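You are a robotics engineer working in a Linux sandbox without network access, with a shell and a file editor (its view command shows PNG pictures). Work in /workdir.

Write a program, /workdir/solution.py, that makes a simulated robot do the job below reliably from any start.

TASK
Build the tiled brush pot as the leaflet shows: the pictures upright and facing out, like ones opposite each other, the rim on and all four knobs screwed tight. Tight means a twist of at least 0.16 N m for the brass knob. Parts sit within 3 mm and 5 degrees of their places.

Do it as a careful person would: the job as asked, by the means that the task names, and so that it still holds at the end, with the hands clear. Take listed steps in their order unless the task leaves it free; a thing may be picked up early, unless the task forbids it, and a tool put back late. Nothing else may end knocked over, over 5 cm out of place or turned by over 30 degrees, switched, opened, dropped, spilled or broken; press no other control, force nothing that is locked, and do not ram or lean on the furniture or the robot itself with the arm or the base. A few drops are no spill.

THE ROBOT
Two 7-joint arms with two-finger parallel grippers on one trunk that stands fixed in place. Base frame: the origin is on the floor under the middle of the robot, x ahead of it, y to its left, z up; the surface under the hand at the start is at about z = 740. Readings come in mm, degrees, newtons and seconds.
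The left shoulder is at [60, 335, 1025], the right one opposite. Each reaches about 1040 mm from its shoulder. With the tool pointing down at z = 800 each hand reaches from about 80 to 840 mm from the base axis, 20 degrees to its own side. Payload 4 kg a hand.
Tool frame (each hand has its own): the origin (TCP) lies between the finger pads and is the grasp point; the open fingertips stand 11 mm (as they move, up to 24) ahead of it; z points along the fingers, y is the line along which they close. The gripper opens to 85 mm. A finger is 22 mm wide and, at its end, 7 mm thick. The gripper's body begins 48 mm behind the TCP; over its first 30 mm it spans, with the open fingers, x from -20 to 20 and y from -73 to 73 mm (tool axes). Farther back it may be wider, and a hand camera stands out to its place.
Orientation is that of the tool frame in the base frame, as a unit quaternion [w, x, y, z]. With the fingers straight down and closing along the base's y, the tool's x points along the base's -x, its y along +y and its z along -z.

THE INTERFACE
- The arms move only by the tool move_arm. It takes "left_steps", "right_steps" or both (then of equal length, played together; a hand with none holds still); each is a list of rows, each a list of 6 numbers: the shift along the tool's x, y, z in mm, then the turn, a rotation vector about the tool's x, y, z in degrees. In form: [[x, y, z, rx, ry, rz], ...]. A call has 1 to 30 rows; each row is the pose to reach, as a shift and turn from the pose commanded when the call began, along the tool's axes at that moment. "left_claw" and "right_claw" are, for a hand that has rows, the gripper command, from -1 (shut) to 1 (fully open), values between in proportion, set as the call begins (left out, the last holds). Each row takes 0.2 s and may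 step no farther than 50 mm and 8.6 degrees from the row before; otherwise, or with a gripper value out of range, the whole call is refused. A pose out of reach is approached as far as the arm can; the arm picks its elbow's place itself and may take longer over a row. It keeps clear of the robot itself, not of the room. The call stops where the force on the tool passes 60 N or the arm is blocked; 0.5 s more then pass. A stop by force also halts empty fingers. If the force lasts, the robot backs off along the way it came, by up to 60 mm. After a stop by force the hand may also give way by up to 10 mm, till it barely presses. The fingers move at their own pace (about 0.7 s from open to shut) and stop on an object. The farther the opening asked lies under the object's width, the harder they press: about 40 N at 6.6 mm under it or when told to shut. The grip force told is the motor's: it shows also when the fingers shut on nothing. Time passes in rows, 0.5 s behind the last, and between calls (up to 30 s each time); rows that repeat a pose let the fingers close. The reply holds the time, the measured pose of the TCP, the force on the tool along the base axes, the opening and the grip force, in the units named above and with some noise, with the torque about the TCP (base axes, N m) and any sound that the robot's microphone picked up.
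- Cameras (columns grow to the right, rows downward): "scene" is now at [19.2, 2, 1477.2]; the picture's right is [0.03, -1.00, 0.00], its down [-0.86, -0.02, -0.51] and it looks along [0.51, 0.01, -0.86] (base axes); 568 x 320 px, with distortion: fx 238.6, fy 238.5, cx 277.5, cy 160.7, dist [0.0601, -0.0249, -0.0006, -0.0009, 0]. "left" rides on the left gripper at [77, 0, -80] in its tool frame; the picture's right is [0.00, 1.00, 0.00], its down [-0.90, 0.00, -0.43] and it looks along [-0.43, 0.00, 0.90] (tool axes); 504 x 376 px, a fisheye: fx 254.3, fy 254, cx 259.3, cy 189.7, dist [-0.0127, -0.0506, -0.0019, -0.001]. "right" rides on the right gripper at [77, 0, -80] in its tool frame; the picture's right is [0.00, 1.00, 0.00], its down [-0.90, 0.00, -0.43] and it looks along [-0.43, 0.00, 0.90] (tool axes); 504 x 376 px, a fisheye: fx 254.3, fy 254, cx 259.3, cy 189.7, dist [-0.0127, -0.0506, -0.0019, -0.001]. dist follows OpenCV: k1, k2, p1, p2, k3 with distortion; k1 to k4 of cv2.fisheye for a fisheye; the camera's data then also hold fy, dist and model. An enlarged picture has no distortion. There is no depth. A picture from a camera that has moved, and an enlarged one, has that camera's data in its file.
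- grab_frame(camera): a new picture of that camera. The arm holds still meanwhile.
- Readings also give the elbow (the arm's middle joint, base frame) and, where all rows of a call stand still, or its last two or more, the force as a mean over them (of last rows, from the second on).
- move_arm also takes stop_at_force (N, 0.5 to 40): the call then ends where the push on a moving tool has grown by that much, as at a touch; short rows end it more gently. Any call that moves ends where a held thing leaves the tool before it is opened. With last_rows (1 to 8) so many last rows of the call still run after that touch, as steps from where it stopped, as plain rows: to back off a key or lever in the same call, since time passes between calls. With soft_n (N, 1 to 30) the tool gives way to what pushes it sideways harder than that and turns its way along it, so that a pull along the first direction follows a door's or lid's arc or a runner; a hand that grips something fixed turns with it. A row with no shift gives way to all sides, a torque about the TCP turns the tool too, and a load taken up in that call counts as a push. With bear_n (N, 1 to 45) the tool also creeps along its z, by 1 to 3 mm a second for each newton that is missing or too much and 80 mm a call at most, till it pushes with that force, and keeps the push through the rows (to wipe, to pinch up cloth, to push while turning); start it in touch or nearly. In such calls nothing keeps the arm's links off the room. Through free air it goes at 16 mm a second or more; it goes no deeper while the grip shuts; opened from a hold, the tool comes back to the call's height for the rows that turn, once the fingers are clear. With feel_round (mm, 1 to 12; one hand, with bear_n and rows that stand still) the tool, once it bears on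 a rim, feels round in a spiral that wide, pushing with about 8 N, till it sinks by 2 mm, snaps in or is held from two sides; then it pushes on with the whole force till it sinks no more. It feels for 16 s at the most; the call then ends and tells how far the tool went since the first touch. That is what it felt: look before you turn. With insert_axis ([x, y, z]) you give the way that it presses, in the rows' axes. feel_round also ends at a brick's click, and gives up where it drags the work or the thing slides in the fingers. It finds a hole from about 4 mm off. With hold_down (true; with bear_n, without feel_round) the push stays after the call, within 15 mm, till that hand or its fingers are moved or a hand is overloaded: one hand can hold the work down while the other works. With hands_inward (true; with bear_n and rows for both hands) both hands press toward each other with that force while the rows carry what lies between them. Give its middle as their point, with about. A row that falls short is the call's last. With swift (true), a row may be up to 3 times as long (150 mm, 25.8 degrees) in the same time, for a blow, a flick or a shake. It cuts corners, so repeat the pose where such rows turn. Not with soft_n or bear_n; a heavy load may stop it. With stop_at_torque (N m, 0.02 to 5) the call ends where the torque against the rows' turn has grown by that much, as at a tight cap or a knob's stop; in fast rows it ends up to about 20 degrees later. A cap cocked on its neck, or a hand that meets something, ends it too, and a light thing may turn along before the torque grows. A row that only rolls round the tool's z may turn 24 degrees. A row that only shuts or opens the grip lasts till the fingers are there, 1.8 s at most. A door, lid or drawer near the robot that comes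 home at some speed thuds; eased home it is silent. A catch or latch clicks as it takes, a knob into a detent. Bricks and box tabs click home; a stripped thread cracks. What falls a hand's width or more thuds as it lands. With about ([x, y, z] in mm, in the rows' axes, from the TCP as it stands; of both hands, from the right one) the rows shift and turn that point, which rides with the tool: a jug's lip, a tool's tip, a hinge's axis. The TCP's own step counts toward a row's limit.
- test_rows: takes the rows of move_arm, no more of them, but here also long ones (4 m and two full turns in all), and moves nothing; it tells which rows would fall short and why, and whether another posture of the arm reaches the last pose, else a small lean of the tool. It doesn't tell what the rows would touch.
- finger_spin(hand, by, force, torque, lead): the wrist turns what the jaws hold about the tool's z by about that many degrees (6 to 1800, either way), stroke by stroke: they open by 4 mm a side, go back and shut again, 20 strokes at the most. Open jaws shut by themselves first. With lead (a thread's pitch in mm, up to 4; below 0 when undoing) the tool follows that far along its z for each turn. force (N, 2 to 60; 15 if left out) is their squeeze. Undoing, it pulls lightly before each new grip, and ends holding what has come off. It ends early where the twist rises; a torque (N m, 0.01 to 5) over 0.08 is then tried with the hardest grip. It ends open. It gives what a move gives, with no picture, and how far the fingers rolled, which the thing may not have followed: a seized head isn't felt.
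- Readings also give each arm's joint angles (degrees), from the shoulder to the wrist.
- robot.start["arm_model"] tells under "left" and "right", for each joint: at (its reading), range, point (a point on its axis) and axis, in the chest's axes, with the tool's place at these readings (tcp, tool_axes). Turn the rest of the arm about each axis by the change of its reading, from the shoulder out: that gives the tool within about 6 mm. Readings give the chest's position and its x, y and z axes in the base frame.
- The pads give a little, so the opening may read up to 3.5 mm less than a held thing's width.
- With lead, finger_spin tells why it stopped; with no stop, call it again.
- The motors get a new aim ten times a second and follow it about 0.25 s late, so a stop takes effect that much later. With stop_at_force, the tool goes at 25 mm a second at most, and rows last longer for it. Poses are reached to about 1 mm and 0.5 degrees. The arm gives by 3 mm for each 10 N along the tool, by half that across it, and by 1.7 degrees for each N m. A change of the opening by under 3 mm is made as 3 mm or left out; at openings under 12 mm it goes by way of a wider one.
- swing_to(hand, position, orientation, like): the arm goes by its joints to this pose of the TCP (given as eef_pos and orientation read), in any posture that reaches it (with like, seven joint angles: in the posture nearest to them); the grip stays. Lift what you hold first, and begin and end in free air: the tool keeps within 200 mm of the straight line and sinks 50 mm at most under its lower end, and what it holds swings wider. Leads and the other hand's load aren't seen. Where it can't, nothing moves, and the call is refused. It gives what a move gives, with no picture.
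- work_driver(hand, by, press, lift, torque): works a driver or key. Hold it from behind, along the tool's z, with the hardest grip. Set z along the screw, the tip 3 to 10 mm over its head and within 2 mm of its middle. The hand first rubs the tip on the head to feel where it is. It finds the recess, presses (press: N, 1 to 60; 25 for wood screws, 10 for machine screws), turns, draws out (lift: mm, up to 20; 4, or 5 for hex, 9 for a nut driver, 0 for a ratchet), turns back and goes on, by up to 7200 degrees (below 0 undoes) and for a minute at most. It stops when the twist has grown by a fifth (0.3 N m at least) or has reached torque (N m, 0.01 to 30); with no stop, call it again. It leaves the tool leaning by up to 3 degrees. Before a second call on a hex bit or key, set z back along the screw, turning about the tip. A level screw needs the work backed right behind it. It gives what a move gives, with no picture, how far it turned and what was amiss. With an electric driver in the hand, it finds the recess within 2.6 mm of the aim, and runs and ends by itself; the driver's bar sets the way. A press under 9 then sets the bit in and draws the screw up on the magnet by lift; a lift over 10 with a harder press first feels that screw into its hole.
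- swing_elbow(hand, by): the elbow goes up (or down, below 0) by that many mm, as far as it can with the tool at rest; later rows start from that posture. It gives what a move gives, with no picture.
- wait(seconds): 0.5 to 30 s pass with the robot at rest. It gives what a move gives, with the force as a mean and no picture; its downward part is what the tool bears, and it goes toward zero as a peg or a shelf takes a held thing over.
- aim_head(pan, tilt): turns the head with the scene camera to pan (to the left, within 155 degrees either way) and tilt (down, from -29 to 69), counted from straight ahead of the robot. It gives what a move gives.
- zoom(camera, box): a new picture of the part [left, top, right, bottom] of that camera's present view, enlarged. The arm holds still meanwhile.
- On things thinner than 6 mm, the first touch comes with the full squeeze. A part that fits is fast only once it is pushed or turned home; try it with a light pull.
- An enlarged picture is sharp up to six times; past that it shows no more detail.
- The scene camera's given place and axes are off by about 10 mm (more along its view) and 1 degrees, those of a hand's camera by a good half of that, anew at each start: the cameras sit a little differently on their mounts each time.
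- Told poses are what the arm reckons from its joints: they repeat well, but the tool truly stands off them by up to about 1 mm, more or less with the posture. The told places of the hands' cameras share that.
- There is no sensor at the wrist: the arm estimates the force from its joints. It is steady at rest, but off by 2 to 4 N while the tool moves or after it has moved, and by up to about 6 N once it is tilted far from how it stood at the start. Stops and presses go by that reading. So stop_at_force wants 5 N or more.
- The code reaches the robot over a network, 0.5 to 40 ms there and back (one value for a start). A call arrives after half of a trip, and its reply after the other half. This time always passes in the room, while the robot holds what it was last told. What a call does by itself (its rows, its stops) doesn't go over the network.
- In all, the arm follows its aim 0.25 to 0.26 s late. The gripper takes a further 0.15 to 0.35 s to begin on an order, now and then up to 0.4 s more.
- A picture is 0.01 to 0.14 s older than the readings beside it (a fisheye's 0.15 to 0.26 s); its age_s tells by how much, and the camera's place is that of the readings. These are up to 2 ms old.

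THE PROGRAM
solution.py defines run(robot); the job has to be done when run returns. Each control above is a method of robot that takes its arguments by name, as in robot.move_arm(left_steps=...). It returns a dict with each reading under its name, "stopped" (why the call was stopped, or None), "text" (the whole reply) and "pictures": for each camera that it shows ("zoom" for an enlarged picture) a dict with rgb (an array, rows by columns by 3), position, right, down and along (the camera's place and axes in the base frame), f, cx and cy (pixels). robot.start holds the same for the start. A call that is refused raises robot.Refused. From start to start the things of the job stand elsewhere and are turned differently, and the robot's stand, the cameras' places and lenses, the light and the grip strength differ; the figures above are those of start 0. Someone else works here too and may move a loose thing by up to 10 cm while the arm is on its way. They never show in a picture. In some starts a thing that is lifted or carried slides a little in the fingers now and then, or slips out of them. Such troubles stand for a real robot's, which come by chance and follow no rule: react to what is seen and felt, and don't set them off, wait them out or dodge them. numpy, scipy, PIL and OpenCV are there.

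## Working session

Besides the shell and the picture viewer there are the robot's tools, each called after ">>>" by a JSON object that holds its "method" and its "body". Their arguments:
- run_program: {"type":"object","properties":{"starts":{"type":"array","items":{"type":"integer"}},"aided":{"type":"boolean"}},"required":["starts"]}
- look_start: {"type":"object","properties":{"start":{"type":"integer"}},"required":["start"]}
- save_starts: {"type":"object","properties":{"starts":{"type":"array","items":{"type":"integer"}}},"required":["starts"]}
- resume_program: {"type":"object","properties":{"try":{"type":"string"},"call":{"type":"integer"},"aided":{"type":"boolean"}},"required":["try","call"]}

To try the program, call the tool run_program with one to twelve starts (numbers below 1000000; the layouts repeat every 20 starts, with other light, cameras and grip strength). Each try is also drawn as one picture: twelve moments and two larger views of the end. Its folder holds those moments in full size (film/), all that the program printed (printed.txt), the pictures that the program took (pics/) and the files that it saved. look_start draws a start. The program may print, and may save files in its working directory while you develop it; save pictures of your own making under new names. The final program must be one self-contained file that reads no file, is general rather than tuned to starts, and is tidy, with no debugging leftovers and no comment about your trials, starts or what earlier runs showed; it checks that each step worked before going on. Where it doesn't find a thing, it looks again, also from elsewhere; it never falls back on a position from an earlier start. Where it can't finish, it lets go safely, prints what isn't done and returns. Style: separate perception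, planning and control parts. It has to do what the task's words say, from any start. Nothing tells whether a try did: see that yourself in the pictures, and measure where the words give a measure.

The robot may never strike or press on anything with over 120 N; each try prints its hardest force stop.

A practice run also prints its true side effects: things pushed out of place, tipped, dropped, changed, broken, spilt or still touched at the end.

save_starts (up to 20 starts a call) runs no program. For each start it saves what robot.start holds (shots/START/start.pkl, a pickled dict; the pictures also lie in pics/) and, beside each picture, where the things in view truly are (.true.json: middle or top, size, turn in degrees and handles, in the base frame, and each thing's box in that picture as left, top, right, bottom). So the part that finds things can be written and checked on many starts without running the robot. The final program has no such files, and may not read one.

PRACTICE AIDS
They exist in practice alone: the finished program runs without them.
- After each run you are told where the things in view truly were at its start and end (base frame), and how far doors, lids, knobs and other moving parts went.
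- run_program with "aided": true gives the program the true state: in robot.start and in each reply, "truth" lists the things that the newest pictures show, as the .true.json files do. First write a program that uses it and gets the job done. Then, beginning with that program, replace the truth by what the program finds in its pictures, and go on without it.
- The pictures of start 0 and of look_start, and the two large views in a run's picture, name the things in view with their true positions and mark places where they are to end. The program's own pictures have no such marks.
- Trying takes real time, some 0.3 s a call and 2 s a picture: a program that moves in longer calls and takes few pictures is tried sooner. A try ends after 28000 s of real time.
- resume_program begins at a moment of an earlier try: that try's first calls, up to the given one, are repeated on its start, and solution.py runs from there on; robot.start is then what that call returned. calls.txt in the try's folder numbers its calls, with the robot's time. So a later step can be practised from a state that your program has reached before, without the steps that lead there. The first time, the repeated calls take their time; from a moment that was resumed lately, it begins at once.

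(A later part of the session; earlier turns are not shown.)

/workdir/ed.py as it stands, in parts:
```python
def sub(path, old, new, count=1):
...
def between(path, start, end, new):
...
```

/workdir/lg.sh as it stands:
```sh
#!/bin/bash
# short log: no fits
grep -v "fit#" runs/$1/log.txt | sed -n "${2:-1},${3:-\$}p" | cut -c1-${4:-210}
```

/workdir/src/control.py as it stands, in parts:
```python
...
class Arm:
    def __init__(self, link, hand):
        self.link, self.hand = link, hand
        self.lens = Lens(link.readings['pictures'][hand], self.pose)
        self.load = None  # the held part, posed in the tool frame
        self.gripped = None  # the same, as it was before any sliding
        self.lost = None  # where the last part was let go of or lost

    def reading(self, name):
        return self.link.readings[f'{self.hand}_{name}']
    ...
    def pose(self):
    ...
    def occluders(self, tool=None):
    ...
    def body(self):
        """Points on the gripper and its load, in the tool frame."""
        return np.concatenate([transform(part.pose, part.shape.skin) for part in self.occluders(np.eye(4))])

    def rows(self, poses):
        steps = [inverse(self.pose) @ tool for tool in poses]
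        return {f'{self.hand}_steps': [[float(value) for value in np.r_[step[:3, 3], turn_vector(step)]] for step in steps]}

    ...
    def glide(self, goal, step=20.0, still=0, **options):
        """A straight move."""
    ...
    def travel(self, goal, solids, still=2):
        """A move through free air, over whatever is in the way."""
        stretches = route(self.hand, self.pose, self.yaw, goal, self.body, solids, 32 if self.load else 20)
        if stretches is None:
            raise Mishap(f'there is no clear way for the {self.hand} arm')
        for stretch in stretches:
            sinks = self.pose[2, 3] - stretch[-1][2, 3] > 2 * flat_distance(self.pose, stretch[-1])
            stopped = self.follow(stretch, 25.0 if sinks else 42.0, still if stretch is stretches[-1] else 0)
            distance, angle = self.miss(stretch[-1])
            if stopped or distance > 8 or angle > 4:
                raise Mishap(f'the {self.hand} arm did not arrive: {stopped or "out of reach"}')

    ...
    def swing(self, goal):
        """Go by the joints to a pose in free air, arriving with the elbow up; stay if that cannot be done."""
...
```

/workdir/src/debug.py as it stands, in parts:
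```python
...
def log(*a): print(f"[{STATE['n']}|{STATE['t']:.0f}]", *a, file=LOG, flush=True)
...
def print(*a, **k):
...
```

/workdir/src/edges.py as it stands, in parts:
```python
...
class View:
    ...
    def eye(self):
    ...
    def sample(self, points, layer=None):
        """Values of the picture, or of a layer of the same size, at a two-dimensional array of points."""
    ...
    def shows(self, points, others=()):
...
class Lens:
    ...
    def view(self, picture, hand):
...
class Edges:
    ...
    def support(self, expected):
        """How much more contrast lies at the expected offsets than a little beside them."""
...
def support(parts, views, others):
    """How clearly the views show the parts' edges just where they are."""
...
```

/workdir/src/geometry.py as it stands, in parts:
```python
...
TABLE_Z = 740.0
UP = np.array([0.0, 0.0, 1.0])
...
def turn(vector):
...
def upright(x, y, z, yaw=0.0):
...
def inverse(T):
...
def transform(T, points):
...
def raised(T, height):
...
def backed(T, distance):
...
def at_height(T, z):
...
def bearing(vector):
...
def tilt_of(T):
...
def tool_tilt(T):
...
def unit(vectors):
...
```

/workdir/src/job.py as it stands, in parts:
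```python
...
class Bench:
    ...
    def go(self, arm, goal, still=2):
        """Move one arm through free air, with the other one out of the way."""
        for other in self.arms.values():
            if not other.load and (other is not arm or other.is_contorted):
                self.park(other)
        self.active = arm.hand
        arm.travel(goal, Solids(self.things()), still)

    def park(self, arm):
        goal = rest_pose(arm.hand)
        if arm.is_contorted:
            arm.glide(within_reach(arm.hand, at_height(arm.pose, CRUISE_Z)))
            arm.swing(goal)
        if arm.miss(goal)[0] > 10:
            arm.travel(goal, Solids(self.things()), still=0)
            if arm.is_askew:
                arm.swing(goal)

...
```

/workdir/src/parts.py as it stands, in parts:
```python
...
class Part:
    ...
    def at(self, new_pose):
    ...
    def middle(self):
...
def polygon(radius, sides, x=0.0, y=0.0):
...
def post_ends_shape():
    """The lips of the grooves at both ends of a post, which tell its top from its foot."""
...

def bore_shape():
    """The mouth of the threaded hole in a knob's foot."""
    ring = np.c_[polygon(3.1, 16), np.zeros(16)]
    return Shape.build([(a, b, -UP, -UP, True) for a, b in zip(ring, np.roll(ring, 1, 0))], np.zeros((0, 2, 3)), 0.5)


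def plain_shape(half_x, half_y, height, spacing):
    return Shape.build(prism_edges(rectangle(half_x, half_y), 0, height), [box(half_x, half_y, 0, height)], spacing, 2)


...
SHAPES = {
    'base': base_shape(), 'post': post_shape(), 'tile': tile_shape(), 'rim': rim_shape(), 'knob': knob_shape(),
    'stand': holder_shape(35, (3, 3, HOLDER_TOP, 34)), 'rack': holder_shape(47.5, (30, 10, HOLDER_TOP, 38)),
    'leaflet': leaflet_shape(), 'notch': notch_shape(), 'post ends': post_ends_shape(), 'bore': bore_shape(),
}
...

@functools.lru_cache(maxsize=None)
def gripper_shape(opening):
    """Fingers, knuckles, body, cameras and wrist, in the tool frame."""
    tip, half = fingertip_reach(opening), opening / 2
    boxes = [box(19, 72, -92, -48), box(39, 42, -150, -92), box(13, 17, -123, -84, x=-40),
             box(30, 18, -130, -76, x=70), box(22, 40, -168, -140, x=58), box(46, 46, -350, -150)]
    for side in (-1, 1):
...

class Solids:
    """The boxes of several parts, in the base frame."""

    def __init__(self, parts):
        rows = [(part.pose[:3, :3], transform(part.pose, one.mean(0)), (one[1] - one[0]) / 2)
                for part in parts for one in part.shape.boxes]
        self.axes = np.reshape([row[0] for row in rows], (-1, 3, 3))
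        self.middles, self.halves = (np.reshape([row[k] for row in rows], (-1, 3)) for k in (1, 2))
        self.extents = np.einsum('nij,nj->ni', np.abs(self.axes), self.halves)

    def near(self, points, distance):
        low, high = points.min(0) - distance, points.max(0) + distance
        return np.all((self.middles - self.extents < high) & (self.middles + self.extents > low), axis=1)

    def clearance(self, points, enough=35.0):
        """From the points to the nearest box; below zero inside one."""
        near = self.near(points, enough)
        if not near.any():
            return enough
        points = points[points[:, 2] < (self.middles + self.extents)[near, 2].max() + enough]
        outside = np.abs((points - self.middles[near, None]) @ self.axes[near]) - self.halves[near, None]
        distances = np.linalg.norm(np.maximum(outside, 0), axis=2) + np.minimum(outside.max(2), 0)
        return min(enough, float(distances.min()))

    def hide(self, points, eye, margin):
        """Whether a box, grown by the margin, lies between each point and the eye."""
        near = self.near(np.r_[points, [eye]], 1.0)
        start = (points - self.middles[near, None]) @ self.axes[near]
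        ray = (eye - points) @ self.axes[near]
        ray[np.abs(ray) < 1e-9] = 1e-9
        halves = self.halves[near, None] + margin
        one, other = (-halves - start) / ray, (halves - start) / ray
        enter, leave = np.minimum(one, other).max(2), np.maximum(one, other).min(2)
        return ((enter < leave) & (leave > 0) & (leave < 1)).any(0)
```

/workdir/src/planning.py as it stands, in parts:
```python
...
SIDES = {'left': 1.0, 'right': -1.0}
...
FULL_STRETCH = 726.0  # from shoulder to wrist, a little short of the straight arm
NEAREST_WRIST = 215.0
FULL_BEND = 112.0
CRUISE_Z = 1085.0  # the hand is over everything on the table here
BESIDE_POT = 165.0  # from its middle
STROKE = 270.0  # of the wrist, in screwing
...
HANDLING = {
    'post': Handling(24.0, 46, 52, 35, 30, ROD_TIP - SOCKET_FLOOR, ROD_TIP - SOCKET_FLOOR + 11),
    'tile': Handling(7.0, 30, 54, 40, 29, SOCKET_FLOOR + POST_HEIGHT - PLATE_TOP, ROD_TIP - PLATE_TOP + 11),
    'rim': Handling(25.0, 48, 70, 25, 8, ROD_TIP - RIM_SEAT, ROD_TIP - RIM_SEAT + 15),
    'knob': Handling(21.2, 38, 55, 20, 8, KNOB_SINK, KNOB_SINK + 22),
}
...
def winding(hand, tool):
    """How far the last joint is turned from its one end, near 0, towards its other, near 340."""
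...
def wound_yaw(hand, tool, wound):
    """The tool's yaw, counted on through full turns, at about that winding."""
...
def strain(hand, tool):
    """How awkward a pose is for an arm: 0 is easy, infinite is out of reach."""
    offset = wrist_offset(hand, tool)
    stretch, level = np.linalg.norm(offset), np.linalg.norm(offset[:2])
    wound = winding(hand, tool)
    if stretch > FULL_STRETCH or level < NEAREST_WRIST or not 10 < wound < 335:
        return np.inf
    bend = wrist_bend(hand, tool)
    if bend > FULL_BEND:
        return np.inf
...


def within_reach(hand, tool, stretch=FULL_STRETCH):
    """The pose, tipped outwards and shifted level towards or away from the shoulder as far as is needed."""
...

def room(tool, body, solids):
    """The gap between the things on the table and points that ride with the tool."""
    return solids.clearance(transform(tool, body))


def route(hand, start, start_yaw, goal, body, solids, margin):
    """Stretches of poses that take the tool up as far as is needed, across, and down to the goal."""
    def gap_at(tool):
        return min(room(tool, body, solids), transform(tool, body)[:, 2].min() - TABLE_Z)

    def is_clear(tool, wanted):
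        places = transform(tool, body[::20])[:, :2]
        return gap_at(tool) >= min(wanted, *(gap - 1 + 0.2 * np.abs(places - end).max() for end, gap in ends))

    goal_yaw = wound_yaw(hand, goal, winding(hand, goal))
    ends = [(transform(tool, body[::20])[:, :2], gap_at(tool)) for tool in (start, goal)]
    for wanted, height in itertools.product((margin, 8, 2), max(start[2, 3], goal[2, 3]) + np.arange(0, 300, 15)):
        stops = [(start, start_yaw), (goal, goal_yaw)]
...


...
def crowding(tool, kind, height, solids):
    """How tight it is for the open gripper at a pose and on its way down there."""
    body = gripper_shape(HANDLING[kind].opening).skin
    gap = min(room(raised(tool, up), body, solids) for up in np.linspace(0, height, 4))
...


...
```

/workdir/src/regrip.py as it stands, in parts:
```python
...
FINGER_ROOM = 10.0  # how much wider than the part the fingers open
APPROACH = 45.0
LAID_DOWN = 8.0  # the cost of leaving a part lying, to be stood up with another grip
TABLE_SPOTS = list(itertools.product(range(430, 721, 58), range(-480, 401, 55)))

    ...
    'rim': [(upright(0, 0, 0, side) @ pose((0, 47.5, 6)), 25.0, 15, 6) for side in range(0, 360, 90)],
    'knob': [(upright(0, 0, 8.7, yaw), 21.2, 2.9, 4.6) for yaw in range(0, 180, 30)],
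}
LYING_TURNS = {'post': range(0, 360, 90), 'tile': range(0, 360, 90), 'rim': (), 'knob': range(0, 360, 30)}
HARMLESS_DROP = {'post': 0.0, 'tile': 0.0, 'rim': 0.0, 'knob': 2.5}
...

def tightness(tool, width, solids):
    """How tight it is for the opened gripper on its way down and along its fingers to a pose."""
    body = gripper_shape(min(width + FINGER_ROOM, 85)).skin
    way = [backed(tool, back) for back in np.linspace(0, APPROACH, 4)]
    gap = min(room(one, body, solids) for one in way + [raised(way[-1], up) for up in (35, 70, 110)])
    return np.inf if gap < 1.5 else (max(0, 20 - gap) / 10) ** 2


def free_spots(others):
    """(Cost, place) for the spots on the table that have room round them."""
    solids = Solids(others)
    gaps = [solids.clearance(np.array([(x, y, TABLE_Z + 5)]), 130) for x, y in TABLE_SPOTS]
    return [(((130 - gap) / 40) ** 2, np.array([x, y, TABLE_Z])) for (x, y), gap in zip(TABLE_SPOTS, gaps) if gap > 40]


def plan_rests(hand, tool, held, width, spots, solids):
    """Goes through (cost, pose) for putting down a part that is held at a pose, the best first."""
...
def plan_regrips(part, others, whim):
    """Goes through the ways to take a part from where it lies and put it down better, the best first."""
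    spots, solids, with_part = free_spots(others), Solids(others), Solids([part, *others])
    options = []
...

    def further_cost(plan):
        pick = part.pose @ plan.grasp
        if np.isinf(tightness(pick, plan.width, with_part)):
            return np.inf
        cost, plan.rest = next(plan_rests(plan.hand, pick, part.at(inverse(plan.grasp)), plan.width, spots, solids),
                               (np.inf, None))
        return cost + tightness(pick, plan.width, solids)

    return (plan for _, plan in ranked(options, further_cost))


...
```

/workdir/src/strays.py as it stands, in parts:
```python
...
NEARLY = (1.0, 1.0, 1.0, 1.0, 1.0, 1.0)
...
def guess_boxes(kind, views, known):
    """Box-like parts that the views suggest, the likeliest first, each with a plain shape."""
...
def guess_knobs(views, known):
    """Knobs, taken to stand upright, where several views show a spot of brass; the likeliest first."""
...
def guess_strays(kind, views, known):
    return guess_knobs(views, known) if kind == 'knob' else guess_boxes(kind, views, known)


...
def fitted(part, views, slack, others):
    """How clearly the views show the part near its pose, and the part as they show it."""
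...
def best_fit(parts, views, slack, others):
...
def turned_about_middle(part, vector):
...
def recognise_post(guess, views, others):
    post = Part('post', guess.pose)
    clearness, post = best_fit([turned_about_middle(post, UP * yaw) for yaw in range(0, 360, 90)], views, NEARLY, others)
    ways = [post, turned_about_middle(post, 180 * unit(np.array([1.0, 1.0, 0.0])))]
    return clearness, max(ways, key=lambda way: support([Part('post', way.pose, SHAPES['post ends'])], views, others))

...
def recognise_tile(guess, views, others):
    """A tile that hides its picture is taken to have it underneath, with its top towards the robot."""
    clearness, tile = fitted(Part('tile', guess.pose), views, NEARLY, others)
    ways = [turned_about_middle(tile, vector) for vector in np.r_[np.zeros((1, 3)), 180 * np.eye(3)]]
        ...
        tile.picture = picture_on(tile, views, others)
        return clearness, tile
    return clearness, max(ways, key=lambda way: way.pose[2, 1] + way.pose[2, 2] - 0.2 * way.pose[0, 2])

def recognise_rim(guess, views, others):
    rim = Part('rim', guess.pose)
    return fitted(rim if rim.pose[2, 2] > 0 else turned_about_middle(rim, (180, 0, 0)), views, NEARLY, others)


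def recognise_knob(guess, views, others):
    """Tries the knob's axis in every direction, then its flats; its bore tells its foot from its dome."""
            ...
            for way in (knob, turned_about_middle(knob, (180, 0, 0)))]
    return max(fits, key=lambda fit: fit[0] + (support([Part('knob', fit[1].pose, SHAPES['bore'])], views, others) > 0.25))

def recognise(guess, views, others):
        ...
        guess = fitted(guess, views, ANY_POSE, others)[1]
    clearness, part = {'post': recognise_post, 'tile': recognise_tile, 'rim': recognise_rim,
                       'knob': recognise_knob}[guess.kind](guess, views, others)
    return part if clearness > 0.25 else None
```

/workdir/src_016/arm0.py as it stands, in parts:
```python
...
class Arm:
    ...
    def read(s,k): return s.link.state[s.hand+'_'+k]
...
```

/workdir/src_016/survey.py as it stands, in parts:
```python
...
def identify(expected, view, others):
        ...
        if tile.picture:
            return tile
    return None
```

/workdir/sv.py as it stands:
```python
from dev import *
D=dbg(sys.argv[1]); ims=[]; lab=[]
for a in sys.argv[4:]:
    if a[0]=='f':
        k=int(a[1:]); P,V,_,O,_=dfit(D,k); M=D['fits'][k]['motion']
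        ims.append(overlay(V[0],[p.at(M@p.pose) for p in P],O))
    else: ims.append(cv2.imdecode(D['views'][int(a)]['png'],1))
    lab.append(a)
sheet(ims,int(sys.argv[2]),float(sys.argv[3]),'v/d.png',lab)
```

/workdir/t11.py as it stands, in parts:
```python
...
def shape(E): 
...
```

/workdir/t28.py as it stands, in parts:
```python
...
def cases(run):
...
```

```bash
cd /workdir && cat ed.py && python - <<'E'
from ed import *
between('src/parts.py','def bore_shape():','def plain_shape(','')
sub('src/parts.py'," 'post ends': post_ends_shape(), 'bore': bore_shape(),"," 'post ends': post_ends_shape(),")
sub('src/strays.py',"def recognise_knob(guess, views, others):",'''def bore_evidence(knob, views, others):
    """1 if the views that face the knob's foot show a dark hole in it, -1 if they show none, 0 if none faces it."""
    rings = transform(knob.pose, [np.c_[polygon(radius, 12), np.zeros(12)] for radius in (1.2, 5.2)])
    facing = [view for view in views if unit(view.eye - knob.middle) @ knob.pose[:3, 2] < -0.3 and view.shows(rings[0], others).all()]
    tones = [np.median(np.log(view.sample(rings).mean(2) + 4), axis=1) for view in facing]
    return np.sign(np.median([outer - inner for inner, outer in tones]) - 0.5) if tones else 0


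def recognise_knob(guess, views, others):''')
sub('src/strays.py',"""fit[0] + (support([Part('knob', fit[1].pose, SHAPES['bore'])], views, others) > 0.25))""","""fit[0] + 0.2 * bore_evidence(fit[1], views, others))[1]""")
sub('src/strays.py',"""    clearness, post = best_fit([turned_about_middle(post, UP * yaw) for yaw in range(0, 360, 90)], views, NEARLY, others)""","""    post = best_fit([turned_about_middle(post, UP * yaw) for yaw in range(0, 360, 90)], views, NEARLY, others)[1]""")
sub('src/strays.py',"return clearness, max(ways, key=lambda way: support(","return max(ways, key=lambda way: support(")
sub('src/strays.py',"clearness, tile = fitted(Part('tile', guess.pose), views, NEARLY, others)","tile = fitted(Part('tile', guess.pose), views, NEARLY, others)[1]")
sub('src/strays.py',"""        return clearness, tile
    return clearness, max(ways""","""        return tile
    return max(ways""")
sub('src/strays.py',"(180, 0, 0)), views, NEARLY, others)\n","(180, 0, 0)), views, NEARLY, others)[1]\n")
between('src/strays.py',"    clearness, part = {'post': recognise_post","    return part if clearness > 0.25 else None","""    recognisers = {'post': recognise_post, 'tile': recognise_tile, 'rim': recognise_rim, 'knob': recognise_knob}
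    part = recognisers[guess.kind](guess, views, others)
    clearness = np.median([fitted(part, [view], NEARLY, others)[0] for view in views])
""")
sub('src/strays.py',"return part if clearness > 0.25 else None","return part if clearness > 0.33 else None")
E
tail -32 src/strays.py; ./lg.sh 028_start56 | tail -75 | cut -c1-250
```

```text
def sub(path, old, new, count=1):
    s=open(path).read(); assert old in s, (path, old[:70]); open(path,'w').write(s.replace(old,new,count))
def between(path, start, end, new):
    s=open(path).read(); a=s.index(start); b=s.index(end,a) if end else len(s); open(path,'w').write(s[:a]+new+s[b:])
    return fitted(rim if rim.pose[2, 2] > 0 else turned_about_middle(rim, (180, 0, 0)), views, NEARLY, others)[1]


def bore_evidence(knob, views, others):
    """1 if the views that face the knob's foot show a dark hole in it, -1 if they show none, 0 if none faces it."""
    rings = transform(knob.pose, [np.c_[polygon(radius, 12), np.zeros(12)] for radius in (1.2, 5.2)])
    facing = [view for view in views if unit(view.eye - knob.middle) @ knob.pose[:3, 2] < -0.3 and view.shows(rings[0], others).all()]
    tones = [np.median(np.log(view.sample(rings).mean(2) + 4), axis=1) for view in facing]
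    return np.sign(np.median([outer - inner for inner, outer in tones]) - 0.5) if tones else 0


def recognise_knob(guess, views, others):
    """Tries the knob's axis in every direction, then its flats; its bore tells its foot from its dome."""
    nearer = [knob for knob in guess_knobs(views, others) if np.linalg.norm(knob.middle - guess.middle) < 15]
    knob = Part('knob', pose(nearer[0].pose[:3, 3] if nearer else guess.middle - UP * 9.5))
    ways = [turned_about_middle(knob, turn(UP * heading) @ (tilt, 0, 0))
            for tilt, count in ((0, 1), (35, 6), (65, 9), (90, 12), (125, 9), (155, 6), (180, 1))
            for heading in np.arange(count) * 360 / count]
    knob = best_fit(ways, views, (1.5, 1.5, 1.5, 12, 12, 8), others)[1]
    fits = [best_fit([turned_about_middle(way, UP * yaw) for yaw in (0, -10, 10)], views, (1, 1, 1, 4, 4, 4), others)
            for way in (knob, turned_about_middle(knob, (180, 0, 0)))]
    return max(fits, key=lambda fit: fit[0] + 0.2 * bore_evidence(fit[1], views, others))[1]


def recognise(guess, views, others):
    """The part that close views show near a guess, with its pose and which way round it is; or None."""
    if guess.kind != 'knob':
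        guess = fitted(guess, views, ANY_POSE, others)[1]
    recognisers = {'post': recognise_post, 'tile': recognise_tile, 'rim': recognise_rim, 'knob': recognise_knob}
    part = recognisers[guess.kind](guess, views, others)
    clearness = np.median([fitted(part, [view], NEARLY, others)[0] for view in views])
    return part if clearness > 0.33 else None
[378|715]       move_a r 10 {} [ 634.   -30.8 1084.6] F [-0.3 -0.3 -2.1] w 29.9 g 0.0 j [ 27  46  -1  29   1  97 160] Mz 0.09  
[380|717]       move_a r 7 {} [ 474.4  -31.3 1085.7] F [ 0.7  0.4 -1.3] w 29.9 g 0.0 j [ 33  27  -4  62   1  89 159] Mz 0.11  
[381|717] > inspect 
[382|727]       move_a r 12 {} [ 284.1  199.6 1083.9] F [ 0.  -0.7 -1.3] w 29.9 g 0.0 j [69 39  6 43 -3 98 55] Mz -0.06  
[383|729]       move_a r 7 {} [283.5 199.9 989.5] F [ 0.6  2.6 -0.8] w 29.9 g 0.0 j [70 38  7 60 -4 80 56] Mz -0.02  
[385|732]       move_a r 12 {} [506.3 189.1 989.1] F [-0.3  0.6 -0.6] w 29.9 g 0.0 j [ 59  44  23  53 -17  69   4] Mz 0.12  
[386|733]       move_a r 3 {} [506.  189.7 972.1] F [ 0.5  0.  -1.9] w 29.9 g 0.0 j [ 59  45  23  55 -17  66   5] Mz 0.09  
[387|733] < inspect 
[387|733] > inspect 
[387|733] < inspect 
[387|733] > search ('post', 1)
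[387|733] > examine post None [495.   48.8 749. ] tilt 89
[388|744]       move_a r 8 {} [437.8 157.5 971.9] F [ 0.8  0.1 -1.8] w 29.9 g 0.0 j [ 64  48  32  50 -23  86 -40] Mz 0.19  
[389|745]       move_a r 5 {} [437.4 156.7 939.8] F [ 0.6 -0.5 -0.7] w 29.9 g 0.0 j [ 65  49  33  55 -24  81 -38] Mz 0.3  
[391|748]       move_a r 12 {} [541.3  44.4 939.2] F [ 0.1  1.6 -1.3] w 29.9 g 0.0 j [ 56  50  45  57 -33  83 -78] Mz 0.05  
[393|750]       move_a r 8 {} [353.6  77.  940.1] F [-0.9  0.5 -1.5] w 29.9 g 0.0 j [ 82  37  49  85 -29  70 -89] Mz 0.04  
[394|750] REC None [109, 110, 111] | truth ('grooved post', [426.0, 243.0, 804.0], 0, -97.0)
[394|750] < examine False
[394|750] > examine post None [463.5 215.  745.1] tilt 88
[395|754]       move_a r 14 {} [474.3 125.  939.7] F [ 0.7  1.6 -3.1] w 29.9 g 0.0 j [ 59  48  28  54 -21  81 -21] Mz -0.02  
[397|757]       move_a r 12 {} [305.2 231.  939.6] F [ 0.8 -1.4 -1.8] w 29.9 g 0.0 j [ 83  49  41  56 -30  82 -94] Mz -0.06  
[399|759]       move_a r 5 {} [ 306.   230.3 1085.4] F [-0.9 -0.4 -2.4] w 29.9 g 0.0 j [  75   48   39   28  -30  107 -101] Mz 0.01  
[400|764]       move_a r 22 {} [ 420.1 -539.5 1083.7] F [ 0.1  1.3 -1.7] w 29.9 g 0.0 j [-25  14   6  82  -1  83 142] Mz 0.04  
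[401|768]       move_a l 14 {} [ 408.1  342.9 1084.5] F [ 0.1 -0.8 -0.3] w 46.4 g 0.0 j [-10   5  -9  93   1  80  16] Mz -0.13  
[402|770]       move_a l 9 {} [408.5 343.  939.4] F [-0.3  0.1 -0.8] w 46.4 g 0.0 j [ -9  13  -8 112   2  53  14] Mz 0.02  
[403|770] REC None [112, 113, 114] | truth ('grooved post', [426.0, 243.0, 804.0], 0, -97.0)
[403|770] < examine False
[404|772]       move_a l 5 {} [ 408.2  342.5 1085.3] F [-0.9 -0.2 -0.2] w 46.4 g 0.0 j [-10   5  -8  93   0  80  16] Mz -0.19  
[405|775]       move_a l 14 {} [ 419.9  540.5 1085.1] F [-1.  -1.8 -0.7] w 46.4 g 0.0 j [-35  14  -6  82   2  83 138] Mz -0.03  
[406|776]       move_a r 1 {} [ 442.  -550.3 1083.4] F [ 0.9  0.7 -2.2] w 29.9 g 0.0 j [-24  17   7  78  -2  84 136] Mz -0.04  
[407|778]       move_a r 7 {} [ 441.4 -550.6 1000.4] F [2.2 1.2 0.3] w 29.9 g 0.0 j [-25  20   6  90  -2  69 137] Mz 0.04  
[409|782]       move_a r 14 {} [ 395.1 -528.3 1000.1] F [ 0.2  0.2 -2.1] w 29.9 g 0.0 j [-14  13  20 100  -5  66  61] Mz 0.01  
[411|785]       move_a r 14 {} [ 408.5 -478.7  999.3] F [ 0.3  0.2 -2.3] w 29.9 g 0.0 j [  3  13  33 102  -8  66 -23] Mz -0.01  
[413|788]       move_a r 14 {} [ 460.  -484.1 1000.5] F [ 0.   0.9 -1.9] w 29.9 g 0.0 j [ 12  22  47  93 -17  71 -97] Mz 0.1  
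[414|788] > examine post None [ 720.2 -414.4  836. ] tilt 69
[415|798]       move_a r 24 {} [ 759.1 -510.9  999.3] F [-0.1  0.  -2.3] w 29.9 g 0.0 j [-19  58   2  22 -12  90  48] Mz -0.01  
[416|799]       move_a r 6 {} [ 758.6 -510.9  932.1] F [ 0.9  1.3 -0.7] w 29.9 g 0.0 j [-19  57   1  36 -12  77  51] Mz 0.17  
[418|801]       move_a r 1 {} [ 758.4 -510.5  948.3] F [ 0.2 -0.6 -2. ] w 29.9 g 0.0 j [-19  56   1  34 -12  79  51] Mz 0.17  
[419|804]       move_a r 10 {} [ 665.6 -286.5  950. ] F [ 0.   0.1 -2.2] w 29.9 g 0.0 j [ 11  45  16  56 -12  79 -11] Mz 0.0  
[421|808]       move_a r 16 {} [ 636.7 -378.6  949.8] F [ 1.   1.6 -1.1] w 29.9 g 0.0 j [ 12  43  36  65 -24  78 -84] Mz -0.07  
[422|808] REC None [119, 120, 121] | truth ('grooved post', [426.0, 243.0, 804.0], 0, -97.0)
[422|808] < examine False
[422|808] > examine post None [ 704.1 -412.7  841.6] tilt 112
[423|814]       move_a r 20 {} [ 742.8 -509.2  950. ] F [-0.1  0.4 -1.4] w 29.9 g 0.0 j [-19  53   1  41 -12  76  52] Mz 0.33  
[424|815]       move_a r 3 {} [ 742.5 -510.5  937.6] F [ 0.4  0.6 -0.2] w 29.9 g 0.0 j [-19  53   1  43 -13  73  52] Mz 0.24  
[426|816]       move_a r 1 {} [ 742.2 -510.3  953.9] F [-0.5  0.5 -1.1] w 29.9 g 0.0 j [-19  53   1  41 -13  76  51] Mz 0.21  
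[427|818]       move_a r 10 {} [ 649.5 -285.2  956.8] F [ 0.4 -0.7 -1.3] w 29.9 g 0.0 j [ 11  42  15  60 -10  77 -12] Mz 0.18  
[429|822]       move_a r 16 {} [ 619.7 -376.5  955.4] F [-0.9  0.5 -0.6] w 29.9 g 0.0 j [ 13  41  37  69 -24  77 -83] Mz 0.08  
[430|822] REC None [122, 123, 124] | truth ('grooved post', [426.0, 243.0, 804.0], 0, -97.0)
[430|822] < examine False
[430|822] > examine post None [840.3 376.1 789.9] tilt 141
[431|824]       move_a r 5 {} [ 619.7 -375.9 1085.5] F [-0.2  0.3 -2. ] w 29.9 g 0.0 j [ 10  38  37  49 -22  98 -87] Mz 0.0  
[432|828]       move_a r 16 {} [ 516.5 -460.7 1085.7] F [ 0.9 -0.4 -2.3] w 29.9 g 0.0 j [-5 22 17 71 -6 86 27] Mz -0.12  
[433|832]       move_a r 15 {} [ 419.9 -539.8 1084.8] F [-0.2  1.1 -1.4] w 29.9 g 0.0 j [-29  14   1  82   0  83 140] Mz -0.12  
[434|835]       move_a l 10 {} [ 682.   392.3 1084.4] F [-1.3 -2.1 -0.7] w 46.4 g 0.0 j [ -5  52   2  17  -2 110  51] Mz -0.04  
[435|838]       move_a l 9 {} [682.8 391.7 940.2] F [-1.2 -0.7 -1.2] w 46.4 g 0.0 j [-5 48  1 51 -1 79 51] Mz 0.03  
[437|840]       move_a l 6 {} [732.6 485.5 940.1] F [-1.9 -0.6 -1. ] w 46.4 g 0.0 j [-15  48   3  53 -11  65  36] Mz -0.04  
[438|841]       move_a l 3 {} [734.1 484.6 921.6] F [ 0.  -0.6 -0.5] w 46.4 g 0.0 j [-15  48   3  56 -12  62  36] Mz -0.02  
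[440|844]       move_a l 9 {} [807.3 267.9 921.8] F [-0.9 -1.2 -0.2] w 46.4 g 0.0 j [ 8 58 11 36 -9 71 -1] Mz 0.03  
[441|844] REC None [125, 126, 127] | truth ('grooved post', [426.0, 243.0, 804.0], 0, -97.0)
[441|844] < examine False
[441|844] > examine post None [ 148.3 -411.1  749.7] tilt 89
[442|846]       move_a l 4 {} [ 797.   269.  1029.8] F [-1.3 -0.4 -1.2] w 46.4 g 0.0 j [ 6 58 11 16 -9 90 -3] Mz -0.04  
[443|851]       move_a l 24 {} [ 129.8 -252.1 1027.2] F [-1.8 -0.1 -1.7] w 46.4 g 0.0 j [ 77  40 -14  53   9  86   7] Mz 0.03  
[443|851]    ! move_arm ['left hand out of reach, approached as far as the arm can: row 22 (row 22: the arm would meet the other arm; short by 20.0 mm and 2.0 degrees)']
[443|851] PRINT the left arm did not arrive: out of reach
[443|851] > take_stock 
[444|852]       move_a l 3 {} [ 130.1 -251.8 1029.8] F [-2.1 -0.5 -2.4] w 46.4 g 0.0 j [ 77  39 -14  52   9  86   7] Mz -0.06  
[444|852]    ! move_arm ['left hand out of reach, approached as far as the arm can: row 1 (row 1: the arm would meet the other arm; short by 13.0 mm and 0.0 degrees)']
[444|852] PRINT the left arm did not arrive: out of reach
[444|852] > take_stock 
[445|853]       move_a l 3 {} [ 130.1 -251.8 1029.6] F [-2.1 -0.6 -2.4] w 46.4 g 0.0 j [ 77  40 -14  52   9  86   7] Mz -0.06  
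[445|853]    ! move_arm ['left hand out of reach, approached as far as the arm can: row 1 (row 1: the arm would meet the other arm; short by 14.0 mm and 0.0 degrees)']
[445|853] PRINT the left arm did not arrive: out of reach
[445|853] PRINT FAILED post
```

```bash
cd /workdir && ./lg.sh 028_start50 | tail -14 | cut -c1-330; python sv.py 028_start50 3 0.6 60 >/dev/null; ls runs/028_start50/film | head -20
```

```text
[199|347] < search 
[199|347] > search ('rim', 0)
[199|347] < search 
[199|347] > search ('knob', 0)
[199|347] < search 
[199|347] < take_stock 
[199|347] > set_right tile None [490.8  60.4 751.2] tilt 93
[200|356]       move_a r 14 {} [ 419.4 -540.4 1085.8] F [ 0.5 -0.2 -1.8] w 30.1 g 0.0 j [  5  17  51  83 -13  85 155] Mz 0.13  
[201|359]       swing_ r 0 {} [ 419.5 -540.5 1085.1] F [-0.3 -0.8 -1.3] w 30.1 g 0.0 j [-36  14  -7  82   1  83 138] Mz -0.01  
[202|359]    ! test_rows ['every row is in reach']
[203|364]       move_a l 17 {} [ 516.7   62.5 1084.4] F [ 1.1  0.5 -0.4] w 85.1 g 0.0 j [ 35  28   7  61  -1  87 -33] Mz -0.01  
[204|367]       move_a l 14 {} [525.3  55.6 839.6] F [-3.7  4.8 35.4] w 85.7 g 1.0 j [ 31  38   3  92  -5  41 -30] Mz -0.21  
[204|367] PRINT the left arm did not arrive: out of reach
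[204|367] PRINT FAILED tile
00_0s.png
01_17s.png
02_43s.png
03_62s.png
04_84s.png
05_108s.png
06_130s.png
07_181s.png
08_217s.png
09_255s.png
10_324s.png
11_367s.png
```

```bash
cd /workdir && python - <<'E'
from ed import *
between('src/parts.py','class Solids:','    def near(self, points, distance):','''class Solids:
    """The boxes of several parts."""

    def __init__(self, parts):
        self.parts = parts
        rows = [(part.pose[:3, :3], transform(part.pose, one.mean(0)), (one[1] - one[0]) / 2)
                for part in parts for one in part.shape.boxes]
        self.axes = np.reshape([row[0] for row in rows], (-1, 3, 3))
        self.middles, self.halves = (np.reshape([row[k] for row in rows], (-1, 3)) for k in (1, 2))
        self.extents = np.einsum('nij,nj->ni', np.abs(self.axes), self.halves)

    @functools.cached_property
    def skin(self):
        return np.concatenate([part.skin for part in self.parts])

    @functools.cached_property
    def spikes(self):
        """Points along the rods and pegs, which are thin enough to pass between the points of a skin."""
        thin = np.all(self.halves[:, :2] < 3.1, axis=1) & (self.halves[:, 2] > 10)
        spans = self.axes[thin, :, 2] * self.halves[thin, 2:]
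        return np.reshape(self.middles[thin] + np.linspace(-0.95, 0.95, 20)[:, None, None] * spans, (-1, 3))

''')
sub('src/parts.py','''        near = self.near(points, enough)
        if not near.any():
            return enough
        points = points[points[:, 2] < (self.middles + self.extents)[near, 2].max() + enough]
''','''        near = self.near(points, enough) if len(points) else np.zeros(0, bool)
        if not near.any():
            return enough
        points = points[points[:, 2] < (self.middles + self.extents)[near, 2].max() + enough]
''')
sub('src/parts.py','''    def hide(self, points, eye, margin):''','''    def hide(self, points, eye, margin):''')
s=open('src/parts.py').read()
s+='''

@functools.lru_cache(maxsize=None)
def gripper_body(opening):
    return Solids([Part('gripper', np.eye(4), gripper_shape(opening))])
'''
open('src/parts.py','w').write(s)
between('src/planning.py','def room(tool, body, solids):','    goal_yaw = wound_yaw(hand, goal, winding(hand, goal))\n    ends','''def room(tool, body, solids):
    """The gap between the things on the table and the solids that ride with the tool."""
    return min(solids.clearance(transform(tool, body.skin)), body.clearance(transform(inverse(tool), solids.spikes), 38.0) - 3)


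def route(hand, start, start_yaw, goal, body, solids, margin):
    """Stretches of poses that take the tool up as far as is needed, across, and down to the goal."""
    def gap_at(tool):
        return min(room(tool, body, solids), transform(tool, body.skin)[:, 2].min() - TABLE_Z)

    def footprint(tool):
        return transform(tool, body.skin[::20])[:, :2]

    def is_clear(tool, wanted):
        return gap_at(tool) >= min(wanted, *(gap - 1 + 0.2 * np.abs(footprint(tool) - end).max() for end, gap in ends))

''')
sub('src/planning.py',"ends = [(transform(tool, body[::20])[:, :2], gap_at(tool)) for tool in (start, goal)]","ends = [(footprint(tool), gap_at(tool)) for tool in (start, goal)]")
sub('src/planning.py',"body = gripper_shape(HANDLING[kind].opening).skin","body = gripper_body(HANDLING[kind].opening)")
sub('src/regrip.py',"body = gripper_shape(min(width + FINGER_ROOM, 85)).skin","body = gripper_body(min(width + FINGER_ROOM, 85))")
between('src/control.py','        """Points on the gripper and its load, in the tool frame."""','    def rows(self','''        """The gripper and its load, in the tool frame."""
        return Solids(self.occluders(np.eye(4)))

''')
sub('src/planning.py',"FULL_BEND = 112.0\n","FULL_BEND = 112.0\nFARTHEST_ACROSS = 72.0  # the arm's heading towards the other arm's side\n")
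sub('src/planning.py',"""    wound = winding(hand, tool)
    if stretch > FULL_STRETCH or level < NEAREST_WRIST or not 10 < wound < 335:""","""    wound, across = winding(hand, tool), -SIDES[hand] * bearing(offset)
    if stretch > FULL_STRETCH or level < NEAREST_WRIST or across > FARTHEST_ACROSS or not 10 < wound < 335:""")
E
grep -n "body" src/*.py | grep -v "^src/exp\|^src/arm0"; cat t8.py
```

```text
src/control.py:72:    def body(self):
src/control.py:138:        stretches = route(self.hand, self.pose, self.yaw, goal, self.body, solids, 32 if self.load else 20)
src/edges.py:215:    """Move the parts as one body, about the frame, till their edges lie on those in the views."""
src/parts.py:23:    """Points along a body's edges, to match with pictures, and boxes that fill the body."""
src/parts.py:119:    """Edges of a round body, from the radii and heights of its side; only its top ring is sharp."""
src/parts.py:218:    """A body that only hides things or stands in the way."""
src/parts.py:258:    """Fingers, knuckles, body, cameras and wrist, in the tool frame."""
src/parts.py:318:def gripper_body(opening):
src/planning.py:114:def room(tool, body, solids):
src/planning.py:116:    return min(solids.clearance(transform(tool, body.skin)), body.clearance(transform(inverse(tool), solids.spikes), 38.0) - 3)
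src/planning.py:119:def route(hand, start, start_yaw, goal, body, solids, margin):
src/planning.py:122:        return min(room(tool, body, solids), transform(tool, body.skin)[:, 2].min() - TABLE_Z)
src/planning.py:125:        return transform(tool, body.skin[::20])[:, :2]
src/planning.py:203:        if room(tool, arm.body, solids) < 15:
src/planning.py:233:    return next((tool for tool in options if strain(arm.hand, tool) < 10 and room(tool, arm.body, solids) > 32), None)
src/planning.py:278:    body = gripper_body(HANDLING[kind].opening)
src/planning.py:279:    gap = min(room(raised(tool, up), body, solids) for up in np.linspace(0, height, 4))
src/regrip.py:49:    body = gripper_shape(width).skin
src/regrip.py:50:    spare = 0.1 * np.maximum(fingertip_reach(width) - 12 - body[:, 2], 0)
src/regrip.py:51:    return float(np.min(transform(tool, body)[:, 2] - spare)) - TABLE_Z
src/regrip.py:84:    body = gripper_body(min(width + FINGER_ROOM, 85))
src/regrip.py:86:    gap = min(room(one, body, solids) for one in way + [raised(way[-1], up) for up in (35, 70, 110)])
from dev import *
def layout(s):
    th={}
    for c in ['scene','left','right']:
        for t in json.load(open(f'shots/{s}/pics/000_{c}.true.json'))['things']: th[(t['name'],tuple(t['centre']))]=t
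    return truth_parts(th.values())
for s in range(20):
    P=layout(s); base=[p for p in P if p.kind=='base'][0]; busy='left'; out=[]; t=time.time()
    for kind in('post','tile','rim','knob'):
        places=[0] if kind=='rim' else list(range(4))
        while places:
            parts=[p for p in P if p.kind==kind and not getattr(p,'done',0)]
            if not parts: out.append('none'); break
            plans=[plan_transfer(parts,pl,base,P,busy,lambda:0) for pl in places]
            c,tr=max(plans,key=lambda p:p[0])
            if tr is None: out.append(f'{kind}:FAIL'); break
            places.remove(tr.place); tr.part.pose=base.pose@tr.seat; tr.part.done=1; busy=tr.hand
            out.append(f"{kind[0]}{tr.hand[0].upper()}{round(tilt_of(tr.grasp@pose(rotation=POINT_DOWN)))}:{c:.1f}")
    print(s,*out,round(time.time()-t))
```

```bash
cd /workdir && OMP_NUM_THREADS=1 python t8.py > v/t8_new.txt & 
cd /workdir && cat > t37.py <<'E'
from t28 import *
for run in ('024_start21','024_start22','024_start33','027_start40','027_start43','027_start46','027_start49','028_start41','028_start45','028_start56'):
  for l,part,others in cases(run):
    if tilt_of(part.pose)<5 or tilt_of(part.pose)>175 and part.kind!='knob': continue
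    t=time.time(); P=next(plan_regrips(part,others,lambda:0),None)
    print(run,l[10:70],'->',P and (P.hand,round(tool_tilt(part.pose@P.grasp)),round(tilt_of(P.rest))),f'{time.time()-t:.1f}s',flush=True)
E
OMP_NUM_THREADS=1 python t37.py; wait; cat v/t8_new.txt
```

```text
024_start21 REC post None [ 355.6 -105.5  752.6] tilt 90 [63, 64, 65] |  -> ('left', 30, 0) 5.6s
024_start22  REC knob None [ 662.  -223.8  750.6] tilt 88 [123, 124, 125 -> ('right', 43, 0) 1.7s
024_start33 REC post None [619.6 102.1 752.2] tilt 90 [72, 73, 74] | tru -> ('left', 0, 90) 1.1s
027_start40 REC tile flower [463.2 -98.3 777.2] tilt 90 [92, 93, 94] | t -> ('right', 30, 0) 13.6s
027_start43 REC tile flower [ 594.1 -234.8  781.8] tilt 89 [92, 93, 94]  -> ('right', 46, 0) 2.2s
027_start43 REC tile flower [ 545.2 -425.4  743.6] tilt 89 [98, 99, 100] -> ('right', 29, 0) 1.0s
027_start43 REC tile flower [ 495.3 -385.3  743.3] tilt 89 [121, 122, 12 -> ('right', 31, 0) 2.7s
027_start46 REC tile flower [503.   92.2 805.7] tilt 18 [104, 105, 106]  -> None 2.3s
027_start49 REC rim None [ 503.1 -103.3  878.8] tilt 15 [119, 120, 121]  -> ('right', 15, 0) 3.4s
027_start49  REC knob None [ 804.9 -435.9  749.8] tilt 46 [188, 189, 190 -> None 0.3s
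028_start41 REC knob None [713.5  91.4 750.4] tilt 88 [36, 37, 38] | tru -> None 0.4s
028_start45 REC knob None [672.6  49.8 748.8] tilt 1 [36, 37, 38] | trut -> ('left', 61, 90) 2.8s
028_start45 REC tile fish [472.5 168.  750.1] tilt 90 [51, 52, 53] | tru -> ('left', 31, 0) 3.7s
028_start45 REC knob None [449.8 188.8 751. ] tilt 47 [73, 74, 75] | tru -> ('left', 39, 90) 2.7s
028_start45 REC knob None [662.3 289.8 749.5] tilt 3 [79, 80, 81] | trut -> ('left', 60, 90) 4.9s
028_start45 REC post None [498.2 106.5 752.4] tilt 90 [94, 95, 96] | tru -> ('left', 30, 0) 3.7s
028_start45 REC post None [547.1 179.4 751.7] tilt 90 [100, 101, 102] |  -> ('left', 30, 0) 4.8s
028_start45 REC knob None [ 417.9 -431.2  749.9] tilt 88 [119, 120, 121] -> ('right', 13, 90) 0.9s
028_start45 REC knob None [ 430.  -479.8  748.9] tilt 1 [125, 126, 127]  -> ('right', 60, 90) 2.7s
028_start45 REC tile None [ 701.2 -576.2  743.2] tilt 89 [148, 149, 150] -> ('right', 44, 0) 0.7s
028_start56 REC knob None [666.6 498.8 750. ] tilt 179 [36, 37, 38] | tr -> ('left', 61, 90) 3.5s
028_start56 REC knob None [607.8 398.2 750.5] tilt 88 [42, 43, 44] | tru -> ('left', 8, 90) 4.3s
028_start56 REC knob None [604.2 399.6 749.2] tilt 1 [48, 49, 50] | trut -> ('left', 60, 90) 3.4s
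028_start56 REC knob None [642.8 223.7 751.4] tilt 126 [82, 83, 84] | tr -> ('left', 27, 0) 1.4s
028_start56 REC knob None [661.6 290.7 751. ] tilt 88 [88, 89, 90] | tru -> ('left', 6, 90) 3.8s
028_start56 REC knob None [661.8 289.2 748.6] tilt 1 [94, 95, 96] | trut -> ('left', 61, 90) 4.1s
0 pL0:0.4 pL0:0.5 pL0:0.5 pL0:0.2 tR0:2.5 tR0:1.5 tR0:1.2 tR0:0.3 rL0:1.1 kR0:1.8 kR0:0.9 kR0:1.3 kL15:4.3 6
1 pR0:1.4 pR0:0.4 pR0:0.3 pR0:0.2 tR0:1.5 tR0:1.3 tR0:1.5 tR0:0.1 rL0:1.1 kR0:1.8 kR0:0.8 kR0:0.8 kR0:0.8 6
2 pL0:0.4 pL0:0.4 pL0:0.2 pL0:0.2 tR0:2.6 tR0:1.4 tR0:1.4 tR0:0.1 rL0:1.0 kL0:0.8 kR0:1.8 kR0:0.8 kR0:0.8 5
3 pL0:0.4 pL0:0.4 pL0:0.3 pL0:0.2 tR0:2.5 tR0:1.4 tR0:1.4 tR0:0.2 rR0:0.3 kR0:0.8 kR0:0.8 kR15:2.2 kR15:6.5 4
4 pL15:2.3 pR0:1.3 pL0:1.7 pL0:0.2 tR0:6.4 tR0:1.6 tR0:1.6 tR0:0.1 rL0:1.0 kL15:2.3 kR15:3.2 kR0:0.8 kR0:0.8 4
5 pR0:1.3 pR0:0.3 pR0:0.3 pR0:0.3 tR0:1.6 tR0:1.4 tR0:1.3 tR0:0.2 rR0:0.2 kR0:0.8 kR0:0.8 kR0:0.8 kR0:0.8 7
6 pL0:0.3 pL0:0.3 pL0:0.3 pL0:0.3 tL0:1.9 tL0:0.6 tR0:2.4 tR0:0.2 rL0:1.1 kL0:0.8 kR15:3.3 kR0:0.8 kR15:3.8 5
7 pL0:1.6 pL0:0.3 pL0:0.3 pL0:0.3 tR0:2.6 tR0:1.4 tR0:1.3 tR0:0.2 rL0:1.1 kR0:1.8 kR0:0.8 kR15:2.3 kR15:3.2 4
8 pR15:3.0 pR15:2.0 pR0:0.4 pR0:1.7 tR15:8.0 tR0:2.9 tR0:1.9 tR0:0.2 rL0:1.3 kR15:3.3 kR15:2.3 kR0:0.8 kR15:3.4 5
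9 pL15:2.5 pR0:1.5 pL0:1.8 pL0:0.4 tR0:2.6 tR0:1.4 tR0:1.3 tR0:0.1 rL0:1.1 kR0:1.8 kR0:0.8 kR0:0.8 kR0:0.8 6
10 pL0:0.4 pL0:0.4 pL0:0.3 pL0:0.2 tR0:2.6 tR0:1.2 tR0:1.4 tR0:0.1 rL0:1.1 kL0:0.9 kR0:1.8 kR0:0.8 kR0:0.8 5
11 pL15:1.8 pL0:0.5 pL0:0.4 pL0:0.2 tR0:4.2 tR0:1.3 tR0:1.5 tR0:0.1 rL0:1.1 kR0:1.8 kL0:1.8 kR0:1.8 kR0:0.8 6
12 pR15:5.6 pR30:4.2 pR15:2.7 pR15:3.7 tR15:6.7 tR0:2.7 tR0:1.3 tR0:0.2 rL15:2.7 kR15:3.3 kR15:2.3 kR0:0.8 kR0:1.1 6
13 pL15:3.0 pL0:1.5 pL0:0.9 pL0:0.2 tL0:6.0 tR0:2.3 tR0:2.7 tR0:0.1 rL0:1.1 kR15:3.2 kR0:1.2 kR0:0.8 kR15:2.2 5
14 pL0:0.5 pL0:0.5 pL0:0.4 pL0:0.5 tL0:4.3 tL0:0.6 tR0:2.2 tR0:0.2 rL0:1.0 kL0:2.7 kR0:1.8 kR0:0.8 kR15:6.1 6
15 pL0:1.1 pL0:0.4 pL0:0.2 pL0:0.2 tR0:3.5 tR0:2.1 tR0:1.3 tR0:0.2 rL0:1.1 kL0:0.8 kR15:3.3 kR0:0.8 kR15:3.4 6
16 pL0:0.4 pL0:0.4 pL0:0.4 pL0:1.5 tR0:4.7 tR0:3.7 tR0:1.4 tR0:0.2 rL0:1.1 kL0:0.8 kL0:0.8 kL0:0.8 kL0:0.8 8
17 pR0:1.9 pR0:1.4 pR15:2.1 pL0:1.6 tR0:3.0 tR0:1.4 tR0:1.6 tR0:0.1 rL0:1.2 kR0:1.8 kR0:0.8 kR0:0.8 kR0:0.8 6
18 pL0:0.4 pL0:0.4 pL0:0.2 pL0:0.2 tL0:2.2 tL0:0.9 tL0:1.5 tR0:1.2 rL0:1.1 kL15:2.2 kR0:1.8 kR0:0.8 kR15:2.2 5
19 pR15:2.6 pR0:0.5 pR0:0.4 pR0:0.2 tR0:2.3 tR0:1.6 tR0:1.3 tR0:0.2 rR0:1.5 kR0:1.9 kR0:0.8 kR0:0.8 kR0:0.8 7
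```

```bash
cd /workdir && python - <<'E'
from ed import *
sub('src/regrip.py',"""    'knob': [(upright(0, 0, 8.7, yaw), 21.2, 2.9, 4.6) for yaw in range(0, 180, 30)],
""","""    'knob': [(upright(0, 0, 8.7, yaw), 21.2, 2.9, 4.6) for yaw in range(0, 180, 30)]
    + [(pose((0, 0, 9.5), turn([90, 0, 0])), 19.0, 2.5, 2.5)],
""")
between('src/regrip.py','def tightness(','def free_spots(','''def tightness(tool, width, solids):
    """How tight it is for the opened gripper on its way down and along its fingers to a pose.

    The last stretch is made by feel, so there it may graze something if there is no other way.
    """
    body, ready = gripper_body(min(width + FINGER_ROOM, 85)), backed(tool, APPROACH)
    near = min(room(backed(tool, back), body, solids) for back in (0, 15, 30))
    if near < -2:
        return np.inf
    far = min(room(raised(ready, up), body, solids) for up in (0, 35, 70, 110))
    return np.inf if far < 3 else (max(0, 20 - min(near, far)) / 10) ** 2 + GRAZING * (near < 1.5)


''')
sub('src/regrip.py',"TABLE_SPOTS =","GRAZING = 20.0  # the cost of a grip that has no room to spare\nTABLE_SPOTS =")
sub('src/regrip.py',"""        if np.isinf(tightness(pick, plan.width, with_part)):
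            return np.inf
""","""        on_part = tightness(pick, plan.width, Solids([part]))
        cost = np.inf if on_part > GRAZING else tightness(pick, plan.width, solids)
        if np.isinf(cost):
            return cost
""")
sub('src/regrip.py',"""        cost, plan.rest = next(plan_rests(plan.hand, pick, part.at(inverse(plan.grasp)), plan.width, spots, solids),
                               (np.inf, None))
        return cost + tightness(pick, plan.width, solids)
""","""        rests = plan_rests(plan.hand, pick, part.at(inverse(plan.grasp)), plan.width, spots, solids)
        rest_cost, plan.rest = next(rests, (np.inf, None))
        return cost + rest_cost
""")
sub('src/regrip.py',"spots, solids, with_part = free_spots(others), Solids(others), Solids([part, *others])","spots, solids, itself = free_spots(others), Solids(others), Solids([part])")
sub('src/regrip.py',"""        on_part = tightness(pick, plan.width, Solids([part]))
        cost = np.inf if on_part > GRAZING else tightness(pick, plan.width, solids)
""","""        cost = np.inf if tightness(pick, plan.width, itself) > GRAZING else tightness(pick, plan.width, solids)
""")
sub('src/strays.py',"""    return guess_knobs(views, known) if kind == 'knob' else guess_boxes(kind, views, known)""","""    guesses = guess_knobs(views, known) if kind == 'knob' else guess_boxes(kind, views, known)
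    return [part for part in guesses if 230 < part.middle[0] < 920 and abs(part.middle[1]) < 760]""")
sub('src/control.py',"""        self.lost = None  # where the last part was let go of or lost
""","""        self.lost = None  # where the last part was let go of or lost
        self.is_stuck = False  # its last move through free air fell short
""")
sub('src/control.py',"""            if stopped or distance > 8 or angle > 4:
                raise""","""            self.is_stuck = bool(stopped) or distance > 8 or angle > 4
            if self.is_stuck:
                raise""")
sub('src/job.py',"(other is not arm or other.is_contorted)","(other is not arm or other.is_contorted or other.is_stuck)")
sub('src/job.py',"""        if arm.is_contorted:
            arm.glide(within_reach(arm.hand, at_height(arm.pose, CRUISE_Z)))
            arm.swing(goal)
""","""        if arm.is_contorted or arm.is_stuck:
            arm.glide(within_reach(arm.hand, at_height(arm.pose, CRUISE_Z)))
            arm.swing(goal)
            arm.is_stuck = False
""")
E
OMP_NUM_THREADS=1 python t37.py | grep "start46\|start49\|start41\|start40\|start56"
```

```text
027_start40 REC tile flower [463.2 -98.3 777.2] tilt 90 [92, 93, 94] | t -> ('right', 0, 90) 13.5s
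027_start46 REC tile flower [503.   92.2 805.7] tilt 18 [104, 105, 106]  -> None 1.3s
027_start49 REC rim None [ 503.1 -103.3  878.8] tilt 15 [119, 120, 121]  -> ('right', 15, 0) 3.7s
027_start49  REC knob None [ 804.9 -435.9  749.8] tilt 46 [188, 189, 190 -> None 0.2s
028_start41 REC knob None [713.5  91.4 750.4] tilt 88 [36, 37, 38] | tru -> ('left', 30, 90) 0.7s
028_start56 REC knob None [666.6 498.8 750. ] tilt 179 [36, 37, 38] | tr -> ('left', 61, 90) 3.0s
028_start56 REC knob None [607.8 398.2 750.5] tilt 88 [42, 43, 44] | tru -> ('left', 8, 90) 4.9s
028_start56 REC knob None [604.2 399.6 749.2] tilt 1 [48, 49, 50] | trut -> ('left', 60, 90) 2.8s
028_start56 REC knob None [642.8 223.7 751.4] tilt 126 [82, 83, 84] | tr -> ('left', 27, 0) 1.1s
028_start56 REC knob None [661.6 290.7 751. ] tilt 88 [88, 89, 90] | tru -> ('left', 6, 90) 3.7s
028_start56 REC knob None [661.8 289.2 748.6] tilt 1 [94, 95, 96] | trut -> ('left', 61, 90) 3.0s
```

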